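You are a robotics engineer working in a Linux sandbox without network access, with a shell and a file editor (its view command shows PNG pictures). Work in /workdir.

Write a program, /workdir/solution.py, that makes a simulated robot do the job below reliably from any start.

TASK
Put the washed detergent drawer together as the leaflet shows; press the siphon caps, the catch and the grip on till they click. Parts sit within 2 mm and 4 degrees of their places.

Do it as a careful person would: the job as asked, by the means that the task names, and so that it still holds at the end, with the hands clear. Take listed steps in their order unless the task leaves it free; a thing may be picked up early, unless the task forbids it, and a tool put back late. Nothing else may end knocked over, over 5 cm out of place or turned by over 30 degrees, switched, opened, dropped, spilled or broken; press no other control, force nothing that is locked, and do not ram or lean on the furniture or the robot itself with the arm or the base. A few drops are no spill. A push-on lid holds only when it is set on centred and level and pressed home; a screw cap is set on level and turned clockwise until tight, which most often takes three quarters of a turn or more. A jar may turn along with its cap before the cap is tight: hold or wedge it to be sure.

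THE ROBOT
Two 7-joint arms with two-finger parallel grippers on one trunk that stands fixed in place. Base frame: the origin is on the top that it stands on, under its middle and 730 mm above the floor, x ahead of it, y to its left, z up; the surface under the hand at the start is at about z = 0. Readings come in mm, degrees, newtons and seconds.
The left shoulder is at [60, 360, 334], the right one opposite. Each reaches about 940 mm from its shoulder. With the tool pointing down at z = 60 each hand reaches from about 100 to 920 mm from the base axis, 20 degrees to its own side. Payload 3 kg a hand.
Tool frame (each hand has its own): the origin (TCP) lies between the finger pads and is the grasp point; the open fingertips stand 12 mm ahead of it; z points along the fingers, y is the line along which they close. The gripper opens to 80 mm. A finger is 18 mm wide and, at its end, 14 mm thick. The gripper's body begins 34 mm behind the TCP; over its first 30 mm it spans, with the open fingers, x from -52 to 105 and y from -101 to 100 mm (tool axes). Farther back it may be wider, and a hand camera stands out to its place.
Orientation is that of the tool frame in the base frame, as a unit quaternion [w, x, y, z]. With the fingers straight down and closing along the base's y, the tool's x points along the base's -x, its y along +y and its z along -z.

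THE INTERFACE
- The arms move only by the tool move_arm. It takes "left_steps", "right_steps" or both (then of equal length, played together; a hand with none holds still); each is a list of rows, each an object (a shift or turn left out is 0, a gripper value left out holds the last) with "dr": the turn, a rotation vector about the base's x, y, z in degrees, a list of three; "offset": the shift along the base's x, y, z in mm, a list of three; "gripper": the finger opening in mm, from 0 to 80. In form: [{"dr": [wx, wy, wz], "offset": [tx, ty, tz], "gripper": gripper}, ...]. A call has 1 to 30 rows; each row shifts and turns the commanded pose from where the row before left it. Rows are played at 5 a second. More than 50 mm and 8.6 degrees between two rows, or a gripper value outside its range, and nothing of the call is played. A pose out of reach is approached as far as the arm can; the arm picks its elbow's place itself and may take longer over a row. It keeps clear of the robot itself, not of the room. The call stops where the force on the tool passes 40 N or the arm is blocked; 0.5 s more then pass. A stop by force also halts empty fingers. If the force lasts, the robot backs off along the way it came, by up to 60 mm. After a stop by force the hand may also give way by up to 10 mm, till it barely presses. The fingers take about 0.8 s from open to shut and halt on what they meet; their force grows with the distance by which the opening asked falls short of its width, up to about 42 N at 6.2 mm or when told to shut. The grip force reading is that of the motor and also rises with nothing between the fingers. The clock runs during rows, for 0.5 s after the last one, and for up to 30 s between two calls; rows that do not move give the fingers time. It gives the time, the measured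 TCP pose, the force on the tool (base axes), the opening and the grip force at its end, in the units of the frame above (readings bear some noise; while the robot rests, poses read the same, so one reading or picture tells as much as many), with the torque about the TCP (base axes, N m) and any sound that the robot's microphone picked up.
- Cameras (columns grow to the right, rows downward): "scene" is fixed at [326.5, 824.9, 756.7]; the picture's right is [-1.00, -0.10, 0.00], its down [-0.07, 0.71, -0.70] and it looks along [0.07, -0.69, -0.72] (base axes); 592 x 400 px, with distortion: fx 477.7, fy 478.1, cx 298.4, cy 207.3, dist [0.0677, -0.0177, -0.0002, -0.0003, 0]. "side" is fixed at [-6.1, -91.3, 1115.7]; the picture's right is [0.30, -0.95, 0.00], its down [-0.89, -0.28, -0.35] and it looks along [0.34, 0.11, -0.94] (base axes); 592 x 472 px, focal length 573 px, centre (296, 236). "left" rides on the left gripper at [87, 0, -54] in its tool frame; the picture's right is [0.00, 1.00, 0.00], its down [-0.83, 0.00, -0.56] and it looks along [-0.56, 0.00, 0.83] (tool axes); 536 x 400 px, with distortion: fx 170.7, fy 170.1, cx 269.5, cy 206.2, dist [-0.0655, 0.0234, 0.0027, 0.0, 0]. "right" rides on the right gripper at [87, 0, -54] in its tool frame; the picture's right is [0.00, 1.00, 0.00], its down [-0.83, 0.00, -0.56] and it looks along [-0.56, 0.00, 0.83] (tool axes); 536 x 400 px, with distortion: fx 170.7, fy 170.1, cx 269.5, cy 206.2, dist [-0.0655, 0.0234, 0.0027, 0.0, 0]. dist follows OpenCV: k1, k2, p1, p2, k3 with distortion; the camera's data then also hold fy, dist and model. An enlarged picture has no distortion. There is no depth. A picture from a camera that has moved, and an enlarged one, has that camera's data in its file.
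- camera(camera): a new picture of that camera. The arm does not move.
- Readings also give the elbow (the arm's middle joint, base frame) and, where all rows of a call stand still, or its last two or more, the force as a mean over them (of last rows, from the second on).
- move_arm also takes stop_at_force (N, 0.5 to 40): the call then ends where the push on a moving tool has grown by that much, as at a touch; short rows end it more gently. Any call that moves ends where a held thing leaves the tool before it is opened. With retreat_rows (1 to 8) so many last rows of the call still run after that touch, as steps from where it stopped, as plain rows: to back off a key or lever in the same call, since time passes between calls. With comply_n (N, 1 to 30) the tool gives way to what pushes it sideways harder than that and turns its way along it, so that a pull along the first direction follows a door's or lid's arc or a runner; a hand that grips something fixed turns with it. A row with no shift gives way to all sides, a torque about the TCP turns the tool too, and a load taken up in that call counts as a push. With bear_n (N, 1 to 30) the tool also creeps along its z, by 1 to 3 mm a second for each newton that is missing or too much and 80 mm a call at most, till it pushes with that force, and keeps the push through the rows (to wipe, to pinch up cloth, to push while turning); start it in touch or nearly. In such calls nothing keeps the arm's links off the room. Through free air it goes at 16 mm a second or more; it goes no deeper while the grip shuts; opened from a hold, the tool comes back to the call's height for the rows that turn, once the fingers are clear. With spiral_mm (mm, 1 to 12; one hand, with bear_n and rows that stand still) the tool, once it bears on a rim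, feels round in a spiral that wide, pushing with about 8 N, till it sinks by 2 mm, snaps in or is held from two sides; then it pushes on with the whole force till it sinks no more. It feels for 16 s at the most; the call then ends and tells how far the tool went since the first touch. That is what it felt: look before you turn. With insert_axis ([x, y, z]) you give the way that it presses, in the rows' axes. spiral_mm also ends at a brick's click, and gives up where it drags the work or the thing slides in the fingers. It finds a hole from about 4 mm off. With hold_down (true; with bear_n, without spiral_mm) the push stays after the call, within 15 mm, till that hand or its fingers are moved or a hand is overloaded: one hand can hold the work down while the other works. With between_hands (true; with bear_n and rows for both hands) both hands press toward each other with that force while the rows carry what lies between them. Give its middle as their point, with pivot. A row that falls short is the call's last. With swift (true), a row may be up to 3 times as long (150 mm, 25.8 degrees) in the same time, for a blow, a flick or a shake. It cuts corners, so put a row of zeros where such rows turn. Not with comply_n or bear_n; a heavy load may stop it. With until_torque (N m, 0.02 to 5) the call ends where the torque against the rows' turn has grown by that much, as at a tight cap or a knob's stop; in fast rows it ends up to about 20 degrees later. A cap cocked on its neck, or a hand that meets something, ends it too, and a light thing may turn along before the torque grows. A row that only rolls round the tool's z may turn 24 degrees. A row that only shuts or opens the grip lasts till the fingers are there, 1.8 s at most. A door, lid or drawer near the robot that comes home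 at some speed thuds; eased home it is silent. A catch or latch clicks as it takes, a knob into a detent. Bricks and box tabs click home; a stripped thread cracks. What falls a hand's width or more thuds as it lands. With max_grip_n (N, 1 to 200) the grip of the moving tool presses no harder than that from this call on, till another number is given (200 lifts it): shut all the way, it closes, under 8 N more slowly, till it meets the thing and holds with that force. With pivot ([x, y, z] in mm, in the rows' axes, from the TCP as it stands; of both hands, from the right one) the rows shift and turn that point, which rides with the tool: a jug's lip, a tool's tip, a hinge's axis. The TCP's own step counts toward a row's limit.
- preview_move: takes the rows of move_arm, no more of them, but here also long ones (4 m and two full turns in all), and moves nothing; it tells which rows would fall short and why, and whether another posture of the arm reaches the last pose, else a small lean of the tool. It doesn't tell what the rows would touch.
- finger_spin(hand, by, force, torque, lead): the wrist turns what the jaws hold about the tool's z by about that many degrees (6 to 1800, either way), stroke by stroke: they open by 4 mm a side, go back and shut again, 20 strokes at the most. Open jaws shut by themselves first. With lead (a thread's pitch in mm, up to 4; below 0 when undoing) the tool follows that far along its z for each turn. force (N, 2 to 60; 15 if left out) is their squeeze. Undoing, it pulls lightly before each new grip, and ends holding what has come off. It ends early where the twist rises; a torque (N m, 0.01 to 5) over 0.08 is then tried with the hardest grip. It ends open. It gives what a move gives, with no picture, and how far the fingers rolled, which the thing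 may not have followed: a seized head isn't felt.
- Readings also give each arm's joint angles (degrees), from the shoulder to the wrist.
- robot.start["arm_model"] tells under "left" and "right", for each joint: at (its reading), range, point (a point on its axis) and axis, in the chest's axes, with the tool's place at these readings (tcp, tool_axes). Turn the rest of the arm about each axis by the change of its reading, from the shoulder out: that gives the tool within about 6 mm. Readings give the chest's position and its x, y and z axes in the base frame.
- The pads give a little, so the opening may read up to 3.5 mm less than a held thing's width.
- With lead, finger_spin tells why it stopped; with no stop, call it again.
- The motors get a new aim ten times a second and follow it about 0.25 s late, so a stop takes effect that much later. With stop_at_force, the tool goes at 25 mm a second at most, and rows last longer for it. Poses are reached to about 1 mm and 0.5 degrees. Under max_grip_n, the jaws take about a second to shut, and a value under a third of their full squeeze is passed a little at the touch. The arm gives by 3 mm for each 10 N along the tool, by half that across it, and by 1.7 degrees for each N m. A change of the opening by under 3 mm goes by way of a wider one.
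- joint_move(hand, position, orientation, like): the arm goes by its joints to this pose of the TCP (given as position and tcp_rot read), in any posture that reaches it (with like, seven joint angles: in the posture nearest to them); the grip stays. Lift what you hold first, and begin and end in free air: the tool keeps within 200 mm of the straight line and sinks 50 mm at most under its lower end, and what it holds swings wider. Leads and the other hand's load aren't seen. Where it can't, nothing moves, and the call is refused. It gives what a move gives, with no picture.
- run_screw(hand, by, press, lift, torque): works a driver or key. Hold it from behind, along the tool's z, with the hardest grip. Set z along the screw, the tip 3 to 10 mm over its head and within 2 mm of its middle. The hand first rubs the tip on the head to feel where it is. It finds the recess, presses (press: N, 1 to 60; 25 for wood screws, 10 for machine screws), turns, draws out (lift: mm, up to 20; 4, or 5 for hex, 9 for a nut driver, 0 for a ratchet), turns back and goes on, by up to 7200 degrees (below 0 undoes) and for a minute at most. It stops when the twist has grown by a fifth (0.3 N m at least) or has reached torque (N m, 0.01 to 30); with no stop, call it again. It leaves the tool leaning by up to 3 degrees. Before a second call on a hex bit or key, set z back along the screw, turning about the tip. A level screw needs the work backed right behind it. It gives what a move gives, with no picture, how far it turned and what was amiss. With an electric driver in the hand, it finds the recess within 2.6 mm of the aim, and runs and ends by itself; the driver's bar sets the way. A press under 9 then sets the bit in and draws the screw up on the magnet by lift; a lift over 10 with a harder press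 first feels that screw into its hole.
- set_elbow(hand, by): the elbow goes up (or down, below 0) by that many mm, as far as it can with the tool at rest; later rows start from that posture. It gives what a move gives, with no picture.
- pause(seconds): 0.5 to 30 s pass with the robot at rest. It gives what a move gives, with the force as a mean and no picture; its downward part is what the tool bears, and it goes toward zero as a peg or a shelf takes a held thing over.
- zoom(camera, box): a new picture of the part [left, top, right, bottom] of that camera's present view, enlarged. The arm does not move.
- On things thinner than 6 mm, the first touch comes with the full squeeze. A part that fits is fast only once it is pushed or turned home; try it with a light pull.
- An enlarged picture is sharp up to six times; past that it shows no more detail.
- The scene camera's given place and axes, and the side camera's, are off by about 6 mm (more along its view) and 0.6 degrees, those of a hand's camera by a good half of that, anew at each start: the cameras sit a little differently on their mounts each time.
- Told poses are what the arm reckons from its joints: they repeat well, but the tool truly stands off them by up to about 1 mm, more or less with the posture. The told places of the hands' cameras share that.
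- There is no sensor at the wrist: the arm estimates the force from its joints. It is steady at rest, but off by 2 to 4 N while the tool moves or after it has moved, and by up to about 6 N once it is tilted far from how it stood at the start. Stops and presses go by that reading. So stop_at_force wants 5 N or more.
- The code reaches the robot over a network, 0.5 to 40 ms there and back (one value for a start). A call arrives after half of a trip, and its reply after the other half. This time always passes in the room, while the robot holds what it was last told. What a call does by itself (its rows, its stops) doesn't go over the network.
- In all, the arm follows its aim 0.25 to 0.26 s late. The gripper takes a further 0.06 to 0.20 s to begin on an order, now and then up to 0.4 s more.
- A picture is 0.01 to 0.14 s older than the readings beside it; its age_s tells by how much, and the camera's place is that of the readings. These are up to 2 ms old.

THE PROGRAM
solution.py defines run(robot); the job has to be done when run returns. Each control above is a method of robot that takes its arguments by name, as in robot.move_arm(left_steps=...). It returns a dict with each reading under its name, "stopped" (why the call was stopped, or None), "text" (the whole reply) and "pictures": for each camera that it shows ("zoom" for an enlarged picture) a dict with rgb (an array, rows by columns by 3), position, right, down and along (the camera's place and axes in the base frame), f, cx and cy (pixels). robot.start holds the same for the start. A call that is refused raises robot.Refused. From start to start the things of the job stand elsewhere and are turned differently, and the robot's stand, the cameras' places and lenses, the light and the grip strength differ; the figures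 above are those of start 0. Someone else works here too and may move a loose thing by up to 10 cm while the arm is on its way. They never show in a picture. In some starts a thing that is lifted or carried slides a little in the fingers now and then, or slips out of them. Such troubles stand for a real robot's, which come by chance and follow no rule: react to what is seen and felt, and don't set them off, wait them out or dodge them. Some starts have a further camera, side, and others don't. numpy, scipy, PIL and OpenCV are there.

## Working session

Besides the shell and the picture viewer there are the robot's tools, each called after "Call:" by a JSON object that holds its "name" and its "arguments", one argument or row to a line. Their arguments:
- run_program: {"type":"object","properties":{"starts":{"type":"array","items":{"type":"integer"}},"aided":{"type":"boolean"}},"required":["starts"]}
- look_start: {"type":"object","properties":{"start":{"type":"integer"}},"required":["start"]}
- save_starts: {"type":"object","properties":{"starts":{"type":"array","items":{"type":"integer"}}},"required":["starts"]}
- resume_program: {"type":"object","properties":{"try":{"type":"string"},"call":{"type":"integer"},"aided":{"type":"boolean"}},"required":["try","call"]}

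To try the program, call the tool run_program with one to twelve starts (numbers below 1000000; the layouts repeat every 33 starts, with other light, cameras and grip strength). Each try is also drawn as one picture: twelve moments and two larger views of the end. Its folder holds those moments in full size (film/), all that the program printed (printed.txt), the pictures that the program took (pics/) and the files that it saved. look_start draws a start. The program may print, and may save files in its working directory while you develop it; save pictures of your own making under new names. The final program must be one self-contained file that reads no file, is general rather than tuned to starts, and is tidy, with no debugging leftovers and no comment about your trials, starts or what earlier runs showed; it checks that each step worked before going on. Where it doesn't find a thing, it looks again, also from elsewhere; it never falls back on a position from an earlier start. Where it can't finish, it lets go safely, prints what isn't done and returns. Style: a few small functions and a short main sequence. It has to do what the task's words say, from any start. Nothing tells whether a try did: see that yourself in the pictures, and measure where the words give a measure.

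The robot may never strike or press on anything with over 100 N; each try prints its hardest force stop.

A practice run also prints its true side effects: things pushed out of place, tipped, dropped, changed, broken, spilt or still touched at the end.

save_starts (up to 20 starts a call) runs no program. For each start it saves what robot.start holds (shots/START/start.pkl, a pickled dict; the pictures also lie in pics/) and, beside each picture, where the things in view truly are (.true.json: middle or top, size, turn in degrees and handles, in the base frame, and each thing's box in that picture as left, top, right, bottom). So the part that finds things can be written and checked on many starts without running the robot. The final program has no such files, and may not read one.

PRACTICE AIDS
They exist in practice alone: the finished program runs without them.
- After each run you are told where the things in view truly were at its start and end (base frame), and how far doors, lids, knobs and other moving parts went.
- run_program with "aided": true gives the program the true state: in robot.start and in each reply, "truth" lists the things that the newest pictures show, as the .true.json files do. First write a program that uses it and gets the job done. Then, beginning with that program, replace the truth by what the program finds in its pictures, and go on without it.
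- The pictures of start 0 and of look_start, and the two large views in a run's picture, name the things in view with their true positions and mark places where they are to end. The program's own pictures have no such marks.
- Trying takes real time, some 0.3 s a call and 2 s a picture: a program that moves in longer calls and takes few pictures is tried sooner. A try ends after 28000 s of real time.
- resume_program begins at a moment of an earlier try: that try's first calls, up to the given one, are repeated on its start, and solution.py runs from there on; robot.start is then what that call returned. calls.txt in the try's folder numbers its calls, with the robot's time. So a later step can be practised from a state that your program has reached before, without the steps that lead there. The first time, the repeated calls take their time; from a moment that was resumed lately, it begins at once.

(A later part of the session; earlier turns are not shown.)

```bash
cd /workdir && cat src/d_*.py src/g_*.py
```

```text
# ---------------------------------------------------------------- moving the arms

@dataclass(eq=False)
class Grasp:
    thing: Thing
    pose: np.ndarray        # of the thing in the tool frame
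    width: float
    unsteadiness: float
    slack: float = 16       # how much wider than the thing the fingers open to take it
    tries: int = 0          # at putting the thing in

    def opening(self, slack_=None):
        return min(80, self.width + (slack_ or self.slack))


class Bench:
    """The robot, and where everything is believed to be."""

    def __init__(self, robot):
        self.robot, self.readings = robot, dict(robot.start)
        self.arms = [Arm(self, 'left'), Arm(self, 'right')]
        self.area = np.array([(-100, -490), (720, 490)])        # the part of the table known to be free of walls
        self.poses, self.fitted, self.views, self.clicks = {}, [], [], 0
        self.random = np.random.default_rng(0)
        self.rough = set()                                      # the things that were only seen from afar

    def call(self, control, **arguments):
        reply = getattr(self.robot, control)(**arguments)
        self.readings.update(reply)
        heard = reply['text'].partition('heard:')[2].partition('\n')[0]
        self.clicks += heard.count('snap') - heard.count('pop')     # a part pops when it comes undone again
        return reply

    def note(self, thing, pose):
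        """Records where a thing is; what is fitted to the drawer body goes along with it."""
        for part in self.fitted if thing is BODY else []:
            self.poses[part] = pose @ inv(self.poses[BODY]) @ self.poses[part]
        self.poses[thing] = pose

    @contextmanager
    def supposing(self):
        """Lets the poses be changed for a while, to think a move through."""
        poses = dict(self.poses)
        try:
            yield
        finally:
            self.poses = poses

    def free_arms(self):
        return [arm for arm in self.arms if not arm.load]

    def corners(self, thing):
        return carry(self.poses[thing], thing.shape.bounds)

    def things(self, *but):
        blocks = [placed(pose, grown(thing.shape.blocks, 4 * (thing in self.rough)))
                  for thing, pose in self.poses.items() if thing not in but]
        return np.vstack(blocks or [np.zeros((0, 16))])

    def screens(self, thing, pose):
        """What would hide parts of a thing at this pose."""
        with self.supposing():
            self.note(thing, pose)
            return self.things(thing)

    def surroundings(self, *but):
        """All that stands on the table, with the robot at rest."""
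        return np.vstack([self.obstacles(*but)[1:], *[arm.neighbours() for arm in self.arms]])

    def obstacles(self, *but):
        """The things, the table and its two walls; till the leaflet is found, all room that it might take up."""
        (far, left), wide = self.area[1], (-1500, 1500)
        room = [block((far, 1500), wide, wide), block(wide, (left, 1500), wide)]
        if LEAFLET not in self.poses:
            room.append(block((80, 1500), wide, (0, 275)))
        return np.vstack([TABLE, room, self.things(*but)])


def shortest_path(lengths, passable):
    """The way from node 0 to node 1 of a graph whose links are only tested when they are needed."""
    passable = cache(passable)
    for _ in range(250):
        towards, path = dijkstra(lengths, indices=1, return_predecessors=True)[1], [0]
        while towards[path[-1]] >= 0:
            a, b = path[-1], towards[path[-1]]
            if not passable(a, b):
                lengths[a, b] = lengths[b, a] = np.inf
                lengths[[a, b]] += 40       # other links of these nodes are likely to be blocked too
                break
            path.append(b)
        if path[-1] == 1:
            return path[1:]


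class Arm:
    REST = np.array([0, -40, 0, 105, 0, 115, 0.])

    def __init__(self, bench, name):
        self.bench, self.name = bench, name
        model = bench.readings['arm_model'][name]
        self.signs = np.where(np.arange(7) % 2, 1, np.sign(model['axis'][0][Z]))
        self.limits = np.sort(np.array(model['range']) * self.signs[:, None])
        self.limbs = [placed(np.diag([1., self.signs[0], 1, 1]), balls) for balls in LINK_BALLS]    # one arm is mirrored
        self.shoulder = shift(*np.add(bench.readings['chest position'], model['point'][0]))
        self.first_picture = bench.readings['pictures'][name]
        self.bias = np.zeros(3)                     # from the told tool position to that of the latest picture
        self.told_mount = inv(self.tool) @ camera_pose(self.first_picture)
        self.mount = self.told_mount
        self.load = None                            # the grasp of what it holds
        self.mishaps = []                           # the tool poses at which something went wrong

    def read(self, what):
        return np.array(self.bench.readings[f'{self.name}_{what}'])

    @property
    def other(self):
        return next(arm for arm in self.bench.arms if arm is not self)

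    @property
    def held(self):
        return self.load and self.load.thing

    @property
    def joints(self):
        return self.read('joint angles') * self.signs

    @property
    def opening(self):
        return float(self.read('grip_width'))

    @property
    def tool(self):
        pose = shift(*self.read('position') + self.bias)
        pose[:3, :3] = Rotation.from_quat(np.roll(self.read('tcp_rot'), -1)).as_matrix()
        return pose

    @property
    def camera(self):
        return self.tool @ self.mount

    def tool_at(self, joints):
        return link_poses(self.shoulder, joints)[-1]

    def hand(self, tools, opening=None):
        """The blocks of the hand at these poses: empty with the given opening, or else as it is now."""
        blocks = [placed(tools, PALM + finger_blocks(self.opening if opening is None else opening))]
        if self.load and opening is None:
            blocks.append(placed(tools @ self.load.pose, self.load.thing.shape.blocks))
        return np.concatenate(blocks, -2)

    def outline(self, joints):
        links = link_poses(self.shoulder, joints)
        return np.vstack([placed(self.shoulder, FOOT), *map(placed, links, self.limbs + [PALM + finger_blocks(self.opening)])])

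    def neighbours(self):
        """The mast, and the other arm where it rests."""
        return np.vstack([MAST, self.other.outline(self.REST)])

    def clearance(self, joints, obstacles, opening=None):
        """For each posture, the arm's distance from the obstacles and from the robot itself."""
        links = link_poses(self.shoulder, joints)
        limbs = [*map(placed, links, self.limbs), self.hand(links[-1], opening)]
        foot = placed(np.tile(self.shoulder, (len(joints), 1, 1)), FOOT)
        own = gap(np.concatenate(limbs[4:], 1), np.concatenate([foot, limbs[0], limbs[1][:, :2]], 1))
        kept_out = gap(placed(links[-1], PALM), np.vstack([placed(arm.shoulder, KEEP_OUT) for arm in self.bench.arms]))
        limbs = np.concatenate(limbs[2:], 1)
        return gap(limbs, obstacles), np.min([own, kept_out, gap(limbs, self.neighbours())], 0)

    def strain(self, joints):
        """How awkward each posture is, and how far from the present one."""
        return (norm((joints - EASY_POSTURE) * [0.5, 0.3, 1, 0.3, 1, 0.3, 0.2], axis=-1) / 100
                + norm(joints - self.joints, axis=-1) / 300 + 5 / (1 + slack(self.limits, joints).clip(0)))

    def folding(self, tool):
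        """A cost for tool poses at which the arm may fold up tight, where straight moves get stuck."""
        x, y, z = (inv(tool) @ self.shoulder)[:3, 3]
        wrist_to_shoulder = np.hypot(np.hypot(x, y) - 88, z + 207)
        return np.clip((245 - wrist_to_shoulder) / 12, 0, 4) ** 2

    def misgiving(self, stroke):
        """A cost for going back to where something went wrong, the more so with the tool turned the same way."""
        steps = [step_between(np.array(stroke), pose) for pose in self.mishaps]
        return sum(3 for step in steps for part in (step, step[:, :3]) if norm(part, axis=1).min() < 12)

    def reach(self, stroke, obstacles, opening=None):
        """The cost and posture at the stroke's first pose from which the tool best goes through the others."""
        joints = postures(self.shoulder, self.limits, stroke[-1])
        cost = np.zeros(len(joints))
        for tool in reversed(stroke):
            if not len(joints):
                break
            joints = follow(self.shoulder, joints, tool)
            free, own = self.clearance(joints, obstacles, opening)
            missed = abs(self.tool_at(joints) - tool).max((1, 2))
            good = (free > 0.5) & (own > 8) & (slack(self.limits, joints) > 2) & (missed < 0.5)
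            joints, cost = joints[good], np.maximum(cost, self.strain(joints) + (30 - own) ** 2 / 100)[good]
        risk = max(map(self.folding, stroke)) + self.misgiving(stroke)
        return (cost.min() + risk, joints[cost.argmin()]) if len(joints) else NO_PLAN

    def waypoints(self, ends):
        """Postures worth trying between two others: about the straight way, above it, and close to its ends."""
        random = self.bench.random
        vias = ends[0] + random.uniform(-0.1, 1.1, (80, 1)).clip(0, 1) * (ends[1] - ends[0])
        detours = (self.REST - vias) * random.uniform(0, 1, vias.shape) ** np.resize((3, 0.5), 7) + random.normal(0, 20, vias.shape)
        line, near = np.tile(np.linspace(*ends, 7), (3, 1)), np.tile(ends, (16, 1))
        shifts = np.vstack([np.outer(np.repeat((30, 60, 100), 7), UP), random.uniform((-70, -70, 0), 70, (32, 3))])
        bases = np.vstack([line, near])
        shifted = follow(self.shoulder, bases, np.array([shift(*step) for step in shifts]) @ self.tool_at(bases))
        return np.vstack([vias + random.uniform(0, 1, (80, 1)) * detours, shifted]).clip(*(self.limits + (6, -6)).T)

    def route(self, goal):
        """Postures that lead to the goal by clear straight moves of the joints; the margin shrinks toward the ends."""
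        obstacles = np.vstack([self.bench.obstacles(self.held), self.other.outline(self.other.joints)])
        ends = np.array([self.joints, goal])
        at_ends = np.array(self.clearance(ends, obstacles))[..., None]

        def clear(joints):
            need = at_ends - 2 + margin ** 2 / 1000 * norm(joints - ends[:, None], axis=2)
            return (np.array(self.clearance(joints, obstacles)) > need.min(1).clip(None, margin)).all(0)

        def passable(a, b):
            return clear(np.linspace(nodes[a], nodes[b], int(norm(nodes[a] - nodes[b]) / 3) + 13)).all()

        for margin in (20, 20, 14, 14, 10, 10, 6, 6, 6):
            vias = self.waypoints(ends)
            nodes = np.vstack([ends, vias[clear(vias)]])
            heights = self.tool_at(nodes)[:, Z, 3] * bool(self.load)
            lengths = norm(nodes[:, None] - nodes, axis=2) + abs(heights[:, None] - heights) / 4 + 40
            if path := shortest_path(lengths, passable):
                return nodes[path]
        raise NoWay(f'the {self.name} arm has no clear way')

    def call(self, control, **arguments):
        """Makes a move, and notices if the load is lost on the way."""
        reply = self.bench.call(control, **arguments)
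        if thing := self.held:
            self.bench.note(thing, self.tool @ self.load.pose)
            if reply['stopped'] and 'stop_at_force' not in arguments:
                self.bench.call('pause', seconds=0.5)
            if self.opening < 1:
                self.load = None
                self.bench.note(thing, thing.shape.lowered(self.bench.poses[thing]))
                self.open(80)
                raise Failed(f'the {thing.name} slipped out of the fingers')
        return reply

    def swing(self, joints, halvings=3):
        """Turns the joints straight to a posture, in shorter stages if need be."""
        tool = self.tool_at(joints)
        try:
            reply = self.call('joint_move', hand=self.name, position=tool[:3, 3].tolist(),
                              orientation=np.roll(Rotation.from_matrix(tool[:3, :3]).as_quat(), 1).tolist(),
                              like=(joints * self.signs).tolist())
        except self.bench.robot.Refused:
            if halvings:
                for stage in ((self.joints + joints) / 2, joints):
                    self.swing(stage, halvings - 1)
                return
            reply = self.slide(tool)
        self.check(reply, tool, 12)

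    def check(self, reply, goal, tolerance):
        """Makes sure that a move got to its goal."""
        if norm((self.tool - goal)[:3, 3]) > tolerance:
            if reply['stopped']:
                raise Blocked(f'the {self.name} arm met something')
            raise NoWay(f'the {self.name} arm fell short')

    @contextmanager
    def attempt(self, tool):
        """Remembers the tool pose if what is tried there fails, so that another is chosen next time."""
        try:
            yield
        except (NoWay, Blocked):
            self.mishaps.append(tool)
            raise

    def get_clear(self):
        """Lifts the hand straight up till it and its load touch nothing."""
        for _ in range(5):
            if gap(self.hand(self.tool[None]), self.bench.obstacles(self.held, self.other.held, LEAFLET)) > 1:
                return
            self.slide(shift(z=20) @ self.tool, 5, stop_at_force=12)
        raise NoWay(f'the {self.name} hand does not get clear')

    def go(self, goal):
        """Moves through free air into a posture."""
        if abs(goal - self.joints).max() < 1:
            return
        if goal is not self.REST and not self.other.load:
            self.other.go(self.REST)
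        self.get_clear()
        with self.attempt(self.tool_at(goal)):
            for via in self.route(goal):
                for joints in np.linspace(self.joints, via, 2 + int(norm(via - self.joints) / 90))[1:]:
                    self.swing(joints)

    def rows(self, goal, pace):
        step = step_between(self.tool, goal)
        count = int(np.clip(np.ceil(max(norm(step[:3]) / pace, norm(step[3:]) / min(8, pace / 2))), 1, 28))
        return [{'offset': (step[:3] / count).tolist(), 'dr': (step[3:] / count).tolist()}] * count

    def play(self, rows, **options):
        return self.call('move_arm', **{self.name + '_steps': rows}, **options)

    def slide(self, goal, pace=20, **options):
        """Moves the tool straight to a pose."""
        return self.play(self.rows(goal, pace), **options)

    def open(self, width):
        return self.play([{'gripper': float(np.clip(width, 0, 80))}])

    def picture(self, points=None):
        """A view from the hand's camera, enlarged to the given points if there are any."""
        if points is None:
            picture = self.bench.robot.camera(camera=self.name)['pictures'][self.name]
        else:
            size = np.array(self.first_picture['rgb'].shape[1::-1])
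< truncated lines 319-329 >
...ts, used=()):
        """Costs and postures from which the camera sees a box aslant, and not as the used views do; best first."""
        axes = unit(points[[1, 2, 4]] - points[0])
        middle, obstacles, found = points.mean(0), self.bench.obstacles(), []
        if self.other.load:
            obstacles = np.vstack([obstacles, self.other.outline(self.other.joints)])
        near = max(190, 1.5 * norm(points - middle, axis=1).max())
        screens = np.vstack([obstacles, placed(self.shoulder, FOOT), self.neighbours()])
        screens = screens[(abs(screens[:, :3] - middle) > np.ptp(points, axis=0) / 2).any(1)]
        for yaw, (far, lean) in product(range(0, 360, 24), ((1, -10), (1.1, 5), (1.3, -25), (1.5, -10), (1.3, 20), (2, 0))):
            tool = turn(Z, yaw) @ DOWN @ turn(Y, lean)
            camera = tool @ self.mount
            eye = middle - near * far * camera[:3, Z]
            hidden = screened((points + middle) / 2, eye, screens).mean()
            stale = sum(max(0, camera[:3, Z] @ view.camera[:3, Z] - 0.5) for view in used)
            joints = postures(self.shoulder, self.limits, shift(*eye - camera[:3, 3]) @ tool)[::3]
            edge_on = max(0, 0.35 - abs(axes @ camera[:3, Z]).min())
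            found += zip(self.strain(joints) + 2 * far + 6 * (hidden + stale + edge_on), joints)
        found.sort(key=COST)
        for first in range(0, len(found), 50):
            batch = found[first:first + 50]
            free = np.minimum(*self.clearance(np.array([joints for _, joints in batch]), obstacles))
            yield from (option for option, distance in zip(batch, free) if distance > 25)


# ---------------------------------------------------------------- planning the moves

TIGHT_SLACK, RELEASE_SLACK, WIDE_SLACK, HOVER = 6, 10, 26, 60


def cheapest(plans, enough):
    """The cheapest of the first few plans that can be carried out. A plan is a cost and what to do."""
    return min(islice((plan for plan in plans if plan[0] < np.inf), enough), key=COST, default=NO_PLAN)


@cache
def grasps(thing):
    """All the ways to hold a thing."""
    found = {}
    for (point, closing, width, back, shaky), flip, lean in product(thing.pinches, (0, 180), range(0, 360, 15)):
        tool, approach = shift(*point), ACROSS if closing @ UP else -UP
        tool[:3, :3] = np.column_stack([np.cross(closing, approach), closing, approach])
        tool = tool @ turn(Z, flip) @ turn(Y, lean) @ shift(z=-back)
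        if gap(placed(tool[None], PALM + finger_blocks(width + 3)), thing.shape.blocks) > 0.3:
            unsteadiness = norm((point - thing.shape.middle)[:2]) / 40 + back / 7 + shaky
            for pose in inv(turn(Z, thing.alike) @ tool):
                found.setdefault(tuple(pose.round(3).ravel()), Grasp(thing, pose, width, unsteadiness))
    return list(found.values())


def handy(bench, options, pose, slack_=None):
    """The grasps that leave the hand room with their thing at this pose, each with its awkwardness, best first."""
    if not options:
        return []
    tools = pose @ inv([grasp.pose for grasp in options])
    hands = np.array([placed(tool, PALM + finger_blocks(grasp.opening(slack_))) for tool, grasp in zip(tools, options)])
    free, above = gap(hands, bench.obstacles(options[0].thing)[1:], 12), gap(hands, TABLE, 1)
    costs = (180 - tilt_of(tools)) / 10 + (12 - free) ** 2 / 40 + [grasp.unsteadiness for grasp in options]
    return [(costs[i], options[i]) for i in np.argsort(costs) if free[i] > 1 and above[i] > 0.5]


def lift_height(bench, thing, pose):
    """How far the thing has to rise from a pose to be clear of what is around it."""
    heights = np.arange(0, 90, 2)
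    lifted = placed(np.array([shift(z=height) @ pose for height in heights]), thing.shape.blocks)
    return heights[gap(lifted, bench.obstacles(thing, LEAFLET)) < 6].max(initial=0) + 2


def reach_to_pick(arm, grasp, pose):
    tool = pose @ inv(grasp.pose)
    stroke = [tool @ shift(z=-HOVER), tool @ shift(z=-HOVER / 2), shift(z=30) @ tool, tool]
    return arm.reach(stroke, arm.bench.obstacles(grasp.thing), grasp.opening())


def reach_to_put(arm, grasp, pose):
    bench, thing, tool = arm.bench, grasp.thing, pose @ inv(grasp.pose)
    room = arm.folding(tool) < 9 and handy(bench, [grasp], pose, RELEASE_SLACK)
    if not room or room_along(bench, thing, pose[None], BODY, *bench.fitted) < 3:
        return NO_PLAN
    height = lift_height(bench, thing, pose) + 25
    cost, joints = arm.reach([shift(z=height) @ tool, shift(z=height / 2) @ tool, tool], bench.obstacles(thing),
                             grasp.opening(RELEASE_SLACK))
    return cost + room[0][0], joints


def via_seat(arm, grasp):
    """Plans to put a held thing into its seat."""
    def plan(seat):
        cost, joints = reach_to_put(arm, grasp, arm.bench.poses[BODY] @ seat)
        return cost, partial(insert, arm, joints, seat)
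    return cheapest(map(plan, grasp.thing.seat @ turn(Z, grasp.thing.alike)), 6) if grasp.tries < 3 else NO_PLAN


def seating_grasps(bench, thing, limit=np.inf):
    """The arms and grasps with which the thing can be put into its seat, at a cost under the limit."""
    seat = bench.poses[BODY] @ thing.seat
    options = product(handy(bench, grasps(thing), seat, RELEASE_SLACK), bench.arms)
    return ((arm, grasp) for (_, grasp), arm in options if reach_to_put(arm, grasp, seat)[0] < limit)


def free_spots(bench, thing):
    """A few places on the table with much room around them, best first."""
    places, spots = grid([(200, -500), (650, 500)], 0, 25).reshape(-1, 3), []
    room = gap(np.array([[ball(*place, 0)] for place in places]), bench.surroundings(thing), 170)
    for place in places[np.argsort(norm(places - (400, 0, 0), axis=1) / 5 - room)]:
        if len(spots) < 6 and all(norm(place - other) > 100 for other in spots):
            spots.append(place)
    return spots


def via_table(bench, thing, for_seat=True, tilt=20):
    """A planner to set a held thing down, as near upright as the hand allows, where it can be taken for its seat."""
    takers = list(islice(seating_grasps(bench, thing), 10))

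    def convenient(pose):
        return not for_seat or any(handy(bench, [grasp], pose, WIDE_SLACK) and reach_to_pick(arm, grasp, pose)[0] < 6
                                   for arm, grasp in takers)

    poses = [shift(*place) @ turn(Z, yaw) for place in free_spots(bench, thing) for yaw in range(0, 360, 45)]
    roomy = room_along(bench, thing, np.array(poses)) > 20
    poses = list(islice((pose for pose, fits in zip(poses, roomy) if fits and convenient(pose)), 16))

    def plans(arm, grasp):
        tips = [inv(grasp.pose) @ turn(Y, angle) @ grasp.pose for angle in sorted(range(-175, 180, 5), key=abs)]
        tips = (thing.shape.lowered(tip) for tip in tips if tilt_of(tip) < tilt)
        hand = placed(inv(grasp.pose), PALM + finger_blocks(grasp.opening(RELEASE_SLACK)))
        tips = (tip for tip in tips if gap(placed(tip[None], hand), TABLE) > 0.6)
        for tip, pose in product(islice(tips, 1), poses):
            cost, joints = reach_to_put(arm, grasp, pose @ tip)
            yield cost + tilt_of(tip) / 2, partial(set_down, arm, joints, pose @ tip)
    return lambda arm, grasp: cheapest(plans(arm, grasp), 3)


def via_other_hand(bench, thing):
    """A planner to pass a held thing to the other hand, in a grasp that suits its seat."""
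    takers = list(seating_grasps(bench, thing))
    places = [shift(*(place + (400, 0, 0)) / 2 + height * UP) for place in free_spots(bench, thing)[:2] for height in (180, 260)]
    spins = np.tile(np.eye(4), (3000, 1, 1))
    spins[:, :3, :3] = Rotation.random(len(spins), 0).as_matrix()
    wrist = [ball(0, 0, -132, 47), ball(0, 0, -187, 48)]

    def meetings(arm, given, taken):
        inward = unit(-arm.shoulder[:3, 3] * (0, 1, 1))
        poses = spins @ shift(*-thing.shape.middle)
        ease = (poses @ inv(given.pose))[:, :3, Z] @ inward + (poses @ inv(taken.pose))[:, :3, Z] @ (inward * (1, -1, 1))
        for place, pose in product(places, poses[np.argsort(-ease)[:20:4]]):
            tool, other = place @ pose @ inv(given.pose), place @ pose @ inv(taken.pose)
            cost, joints = arm.reach([tool, tool @ shift(z=-HOVER)], bench.obstacles(thing), given.opening(RELEASE_SLACK))
            if cost < np.inf and gap(placed(place @ pose[None], thing.shape.blocks), bench.obstacles(thing)) > 25:
                more, theirs = arm.other.reach([other @ shift(z=-HOVER), other],
                                               np.vstack([bench.obstacles(thing), arm.outline(joints)]), taken.opening())
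                yield cost + more + taken.unsteadiness, partial(hand_over, arm, joints, taken, theirs)

    def plans(arm, given):
        hand = placed(inv(given.pose), wrist + PALM + finger_blocks(given.opening(RELEASE_SLACK)))
        for taker, taken in takers:
            if taker is not arm and gap(placed(inv(taken.pose)[None], wrist + PALM + finger_blocks(taken.opening())), hand) > 12:
                yield cheapest(meetings(arm, given, taken), 3)
    return lambda arm, grasp: cheapest(plans(arm, grasp), 2)


def within_reach(bench, thing, limit=np.inf):
    pose = bench.poses[thing]
    options = product(handy(bench, grasps(thing), pose), bench.arms)
    return any(cost < limit and cost + reach_to_pick(arm, grasp, pose)[0] < limit for (cost, grasp), arm in options)


def room_along(bench, thing, path, *but):
    """How much room a thing has around it at each of these poses on the table."""
    return gap(placed(path, thing.shape.blocks), bench.surroundings(thing, *but))


def via_sweep(bench, thing):
    """A planner to use a held part as a rake, for a thing that lies where no hand gets at it."""
    pose, corners, sweeps = bench.poses[thing], bench.corners(thing), []
    for far, yaw in [] if within_reach(bench, thing) else product((100, 60), range(0, 360, 15)):
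        frame = shift(*corners.mean(0)[:2]) @ turn(Z, yaw)
        path = np.array([shift(*frame[:3, X] * distance) for distance in range(0, far + 1, 10)])
        with bench.supposing():
            bench.note(thing, path[-1] @ pose)
            if room_along(bench, thing, path[1:] @ pose).min() > 3 and within_reach(bench, thing, 9):
                sweeps.append((frame @ shift(carry(inv(frame), corners)[:, X].min() - 6), path))

    def plans(arm, grasp):
        for (behind, path), spin, side in product(sweeps, turn(Z, (0, 90, 180, 270)), SIDES):
            front, half, _ = carry(spin, grasp.thing.shape.bounds).max(0)
            start = behind @ shift(-front, side * (half - 12), 2) @ spin
            if half > front and grasp.tries < 2 and room_along(bench, grasp.thing, path @ start, thing).min() > 8:
                cost, joints = reach_to_put(arm, grasp, start)
                yield cost, partial(sweep, arm, joints, start, path[-1], thing)
    return lambda arm, grasp: cheapest(plans(arm, grasp), 6)


def planners(bench, thing):
    """The ways on for a thing once it is held, plainest first."""
    yield via_seat
    if thing.stands:
        yield via_table(bench, thing)
    yield via_other_hand(bench, thing)
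    if thing.stands:
        yield via_table(bench, thing, tilt=120)


def anywhere(bench, thing):
    """The ways to set a held thing down wherever there is room."""
    return (via_table(bench, thing, for_seat=False, tilt=tilt) for tilt in (20 if thing.stands else 0, 181))


def plan_pick(bench, thing, onward, limit=np.inf, tight=False):
    """Plans to pick a thing up, at a cost under the limit, so that one of the onward planners can go on with it."""
    pose = bench.poses[thing]
    options = [replace(grasp, slack=TIGHT_SLACK) if tight else grasp for grasp in grasps(thing)]
    options = list(product(handy(bench, options, pose), bench.arms))
    reach = cache(lambda arm, grasp: reach_to_pick(arm, grasp, pose))

    def plans(planner):
        for (awkwardness, grasp), arm in options:
            cost, joints = reach(arm, grasp)
            if cost < limit:
                yield awkwardness + cost + planner(arm, grasp)[0], partial(pick, arm, joints, grasp)

    for planner in onward if any(reach(arm, grasp)[0] < limit for (_, grasp), arm in options) else []:
        if action := cheapest(plans(planner), 24 if planner is via_seat else 6)[1]:
            return action


def plan_clearing(bench, thing):
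    """Plans to pick up another part that stands in the way of this one."""
    loose = [(norm((bench.poses[part] - bench.poses[thing])[:2, 3]), part) for part in STEPS if part not in bench.fitted + [thing]]
    for other in (part for distance, part in sorted(loose, key=COST) if distance < 300):
        with bench.supposing():
            del bench.poses[other]
            helps = plan_pick(bench, thing, planners(bench, thing))
        if helps:
            locate(bench, other)
            if action := plan_pick(bench, other, islice(anywhere(bench, other), 1)):
                return action


def plan_raking(bench, thing):
    """Plans to pick up a long part with which this one can be swept into reach."""
    rakes, planner = [part for part in (COVER, PANEL, GRIP) if part not in bench.fitted + [thing]], via_sweep(bench, thing)
    for rake in (part for part in rakes if plan_pick(bench, part, [planner])):
        locate(bench, rake)
        return plan_pick(bench, rake, [planner])


def plan_drag(bench, suits):
    """Plans the least shift of the drawer body after which the test suits holds."""
    pose, middle = bench.poses[BODY], shift(*BODY.shape.middle)
    steps = {(*(turn(Z, way)[:2, X] * far).round(), 0, 0, 0, spin)
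             for way, far, spin in product(range(0, 360, 30), (0, 20, 40), (0, -12, 12, -24, 24))}
    for step in sorted(steps, key=norm):
        path = np.array([nudged(pose @ middle, np.multiply(step, share)) @ inv(middle) for share in np.linspace(0, 1, 5)])
        room = room_along(bench, BODY, path, *bench.fitted).clip(None, 6)
        with bench.supposing():
            bench.note(BODY, path[-1])
            if room.min() < room[0] or not suits():
                continue

        def plan(arm, grasp):
            first, last = path[[0, -1]] @ inv(grasp.pose)
            cost, joints = arm.reach([shift(z=HOVER) @ first, first, shift(z=HOVER) @ last, last],
                                     bench.obstacles(BODY, *bench.fitted), 20)
            return cost + grasp.unsteadiness, partial(drag_body, arm, joints, grasp, last @ inv(first))

        fitted = bench.things(*set(bench.poses) - {BODY, *bench.fitted})
        upright = [grasp for _, grasp in handy(bench, grasps(BODY), pose) if tilt_of(grasp.pose) > 160
                   and gap(placed(pose @ inv(grasp.pose)[None], PALM + finger_blocks(20)), fitted) > 2]
        if action := cheapest((plan(arm, grasp) for grasp in upright for arm in bench.arms), 12)[1]:
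            return action


def can_seat(bench, things, limit=np.inf):
    return all(any(seating_grasps(bench, thing, limit)) for thing in things)
```

```bash
cd /workdir && cat src/h_*.py
```

```text
# ---------------------------------------------------------------- handling the things

def approach(arm, goal, distances, back=UP):
    """Goes to a pose by stages, each of which makes up for the lag of the one before."""
    with arm.attempt(goal):
        for distance in distances:
            stage = shift(*back * distance) @ goal
            arm.check(arm.slide(stage, 5, stop_at_force=12), stage, 3)


def grab(arm, joints, grasp):
    """Takes a last look at the thing from this posture, and closes the fingers on it."""
    bench, thing = arm.bench, grasp.thing
    arm.go(joints)
    guess = bench.poses[thing]
    views, reaches = [arm.picture(bench.corners(thing))], (8, 3, 1.5, 1)
    pose, match = (fit(thing, guess, views, bench.things(thing), (2, 2, 2, 1, 1, 1), reaches) if arm.other.load
                   else fit_at_rest(bench, thing, guess, views, reaches))
    if match < FAIR_MATCH:
        raise Failed(f'the {thing.name} is not where it was')
    bench.note(thing, pose)
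    goal = pose @ inv(grasp.pose)
    arm.open(grasp.opening())
    try:
        approach(arm, goal, (30, 12, 0), -goal[:3, Z])
        arm.open(0)
        if not max(1, grasp.width - 4) < arm.opening < grasp.width + 2.5:
            arm.mishaps.append(goal)
            raise Failed(f'the fingers missed the {thing.name}')
    except Failed:
        release(arm, grasp.opening())
        raise
    arm.load = replace(grasp, pose=inv(arm.tool) @ pose)


def release(arm, width=None):
    arm.load = None
    arm.open(width or arm.opening + RELEASE_SLACK)
    arm.play(arm.rows(arm.tool @ shift(z=-HOVER), 15) + [{'gripper': 80}])


def pick(arm, joints, grasp):
    grab(arm, joints, grasp)
    height = lift_height(arm.bench, arm.held, arm.bench.poses[arm.held]) + 25
    arm.slide(shift(z=height) @ arm.tool, 10)


def set_down(arm, joints, pose):
    arm.go(joints)
    arm.slide(shift(z=-4) @ pose @ inv(arm.load.pose), 2, stop_at_force=6)
    release(arm)


def sweep(arm, joints, start, move, thing):
    bench = arm.bench
    arm.go(joints)
    arm.load.tries += 1
    arm.load.pose = inv(arm.tool) @ fit_in_hand(arm, [arm.picture(bench.corners(arm.held))])[0]
    try:
        approach(arm, start @ inv(arm.load.pose), (20, 8, 0))
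        arm.slide(move @ arm.tool, 4, stop_at_force=10)
        bench.note(thing, move @ bench.poses[thing])
    finally:
        arm.slide(shift(z=HOVER) @ arm.tool, 10)


def fit_in_hand(arm, views):
    """The pose of the held thing, which may have slid or turned between the fingers, and how well it matches."""
    results = []
    for sag, pivot in ((0, 0), (10, 0), (0, -8), (0, 8), (18, 0), (0, -18), (0, 18)):
        guess = shift(z=-sag) @ arm.tool @ turn(Y, pivot) @ arm.load.pose
        results.append(fit(arm.held, guess, views, arm.bench.things(arm.held), (3, 2, 5, 0.7, 3, 0.7),
                           (14, 6, 2.5, 1.5, 1), arm.tool))
        if results[-1][1] > SURE_MATCH:
            break
    return max(results, key=itemgetter(1))


def hand_over(arm, joints, grasp, other_joints):
    bench, thing, views = arm.bench, arm.held, []
    arm.go(joints)
    arm.load.tries += 1
    while len(views) < 2:
        views.append(look_at(bench.corners(thing), [arm.other], views))
    bench.note(thing, fit_in_hand(arm, views)[0])
    grab(arm.other, other_joints, grasp)
    release(arm)


def drag_body(arm, joints, grasp, move):
    try:
        grab(arm, joints, grasp)
        arm.slide(move @ arm.tool, 4, stop_at_force=20)
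        release(arm)
    finally:
        locate(arm.bench, BODY)


def see_body(arm):
    """The drawer body's pose as this hand's camera sees it from where it is."""
    bench = arm.bench
    view = arm.picture(bench.corners(BODY))
    pose, match = fit_at_rest(bench, BODY, bench.poses[BODY], [view], (10, 4, 2, 1.5))
    if match < GOOD_MATCH:
        locate(bench, BODY)
        raise Failed('the drawer body is not where it was')
    bench.note(BODY, pose)
    return pose


def aim(arm, seat):
    """Measures the held thing and the drawer body together; gives the tool pose that has the thing in its seat."""
    bench, grasp, thing = arm.bench, arm.load, arm.held
    own, aside = arm.picture(bench.corners(thing)), None
    held, match = fit_in_hand(arm, [own])
    if thing.plate or grasp.tries > 1 or match < GOOD_MATCH:        # a hand's own camera sees a plate only edge on
        with suppress(NoWay):
            aside, body_from_aside = look_at(bench.corners(thing), [arm.other], [own]), see_body(arm.other)
        arm.other.go(arm.REST)
    body = see_body(arm)
    if aside:
        aside.tool = body @ inv(body_from_aside) @ aside.tool
        held, match = fit_in_hand(arm, [own, aside])
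    if match < FAIR_MATCH:
        raise Failed(f'the {thing.name} is not held as it should be')
    grasp.pose = inv(own.tool) @ held
    return body @ seat @ inv(grasp.pose)


def feel_around(arm, radius):
    """Bears down lightly while the held thing circles and twists a little, so that it finds its way in."""
    phase = np.linspace(0, 1, 30)
    swell = np.minimum(phase / 0.9, (1 - phase) / 0.1)
    path = np.column_stack([radius * swell * np.cos(20 * phase), radius * swell * np.sin(20 * phase),
                            radius / 3 * np.sin(10 * np.pi * phase)])
    rows = [{'offset': [x, y, 0], 'dr': [0, 0, twist]} for x, y, twist in np.diff(path, axis=0).tolist()]
    arm.play(rows, bear_n=6, insert_axis=[0, 0, -1])


def press_home(arm, home, depth):
    """Lowers the held thing into a seat of this depth, till the tool is at its home pose or the thing clicks."""
    thing, clicks = arm.held, arm.bench.clicks

    def left():
        return (arm.tool - home)[Z, 3]

    near = max(depth / 7, 4.5 if thing.clicks else 2.2)
    for radius in (0, 1.5) if thing.plate else (0, 2, 3, 4):
        if radius:
            feel_around(arm, radius)
        arm.slide(shift(z=-left() - 6) @ arm.tool, 2, stop_at_force=8)
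        if left() < near and arm.bench.clicks == clicks:
            arm.slide(shift(z=-16) @ arm.tool, 1, stop_at_force=35 if thing.clicks else 14)
        if arm.bench.clicks > clicks or left() < near and not thing.clicks:
            return
    raise Failed(f'the {thing.name} did not go home')


def looks_seated(bench, thing):
    views, corners = [], thing.shape.bounds
    for _ in range(4):
        with suppress(Failed):
            views.append(look_at(bench.corners(thing), bench.arms, views))
            see_body(views[-1].arm)
            seat = bench.poses[thing]
            pose, match = fit(thing, seat, views[-1:], bench.things(thing), (0.5, 0.5, 3, 1, 1, 0.5), (6, 2.5, 1.5))
            if match > GOOD_MATCH and abs(carry(pose, corners) - carry(seat, corners)).max() < 2:
                return True
    return False


def insert(arm, joints, seat):
    bench, thing, clicks = arm.bench, arm.held, arm.bench.clicks
    arm.go(joints)
    arm.load.tries += 1
    home, depth = aim(arm, seat), lift_height(bench, thing, bench.poses[BODY] @ seat)
    try:
        approach(arm, home, depth + np.array([13, 4, -3]))
        press_home(arm, home, depth)
    except Failed:
        arm.slide(shift(z=depth + 25 - (arm.tool - home)[Z, 3]) @ arm.tool, 5)
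        raise
    release(arm)
    bench.note(thing, bench.poses[BODY] @ seat)
    bench.fitted.append(thing)
    if not (bench.clicks > clicks if thing.clicks else looks_seated(bench, thing)):
        bench.fitted.remove(thing)
        raise Failed(f'the {thing.name} does not sit right')


def next_move(bench, thing):
    """What to do next to get the thing into its seat."""
    for arm in bench.arms:
        if arm.load:
            onward = planners(bench, thing) if arm.held is thing else [via_sweep(bench, thing)]
            for planner in chain(onward, anywhere(bench, arm.held)):
                if action := planner(arm, arm.load)[1]:
                    return action
            raise Failed(f'there is no place for the {arm.held.name}')
    if not can_seat(bench, [thing], 9):
        to_do = STEPS[STEPS.index(thing):]
        if action := plan_drag(bench, lambda: can_seat(bench, to_do, 7)) or plan_drag(bench, lambda: can_seat(bench, [thing], 7)):
            return action
    locate(bench, thing)
    action = (plan_pick(bench, thing, planners(bench, thing), limit=12)
              or plan_pick(bench, thing, planners(bench, thing))
              or plan_clearing(bench, thing)
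              or plan_pick(bench, thing, planners(bench, thing), tight=True)
              or plan_raking(bench, thing)
              or within_reach(bench, thing) and plan_drag(bench, lambda: plan_pick(bench, thing, [via_seat]))
              or plan_pick(bench, thing, anywhere(bench, thing), tight=True)
              or plan_drag(bench, lambda: within_reach(bench, thing)))
    if not action:
        raise Failed(f'no hand gets at the {thing.name} or its seat')
    return action


def assemble(bench, thing):
    troubles = [f'the {thing.name} could not be brought to its seat']
    for _ in range(25):
        try:
            next_move(bench, thing)()
        except Failed as why:
            troubles.append(str(why))
            if troubles.count(str(why)) > 5:
                break
            if isinstance(why, Blocked):
                survey(bench)
                spot(bench, [part for part in STEPS if part not in bench.fitted + [thing] + [arm.held for arm in bench.arms]])
                locate(bench, BODY)
        if thing in bench.fitted:
            return
    raise Failed(troubles[-1])


def withdraw(bench):
    """Sets down what is still held, and takes the hands away."""
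    for arm in bench.arms:
        with suppress(Failed):
            if arm.load and (action := via_table(bench, arm.held, False, 181)(arm, arm.load)[1]):
                action()
        with suppress(Failed):
            if arm.load:
                set_down(arm, arm.joints, arm.held.shape.lowered(bench.poses[arm.held]))
    for arm in bench.arms:
        with suppress(Failed):
            arm.go(arm.REST)


def run(robot):
    bench = Bench(robot)
    try:
        take_stock(bench)
        for thing in STEPS:
            assemble(bench, thing)
    except (Failed, robot.Refused) as why:
        print(f'Stopped: {why}. Not fitted:', ', '.join(thing.name for thing in STEPS if thing not in bench.fitted))
    withdraw(bench)
```

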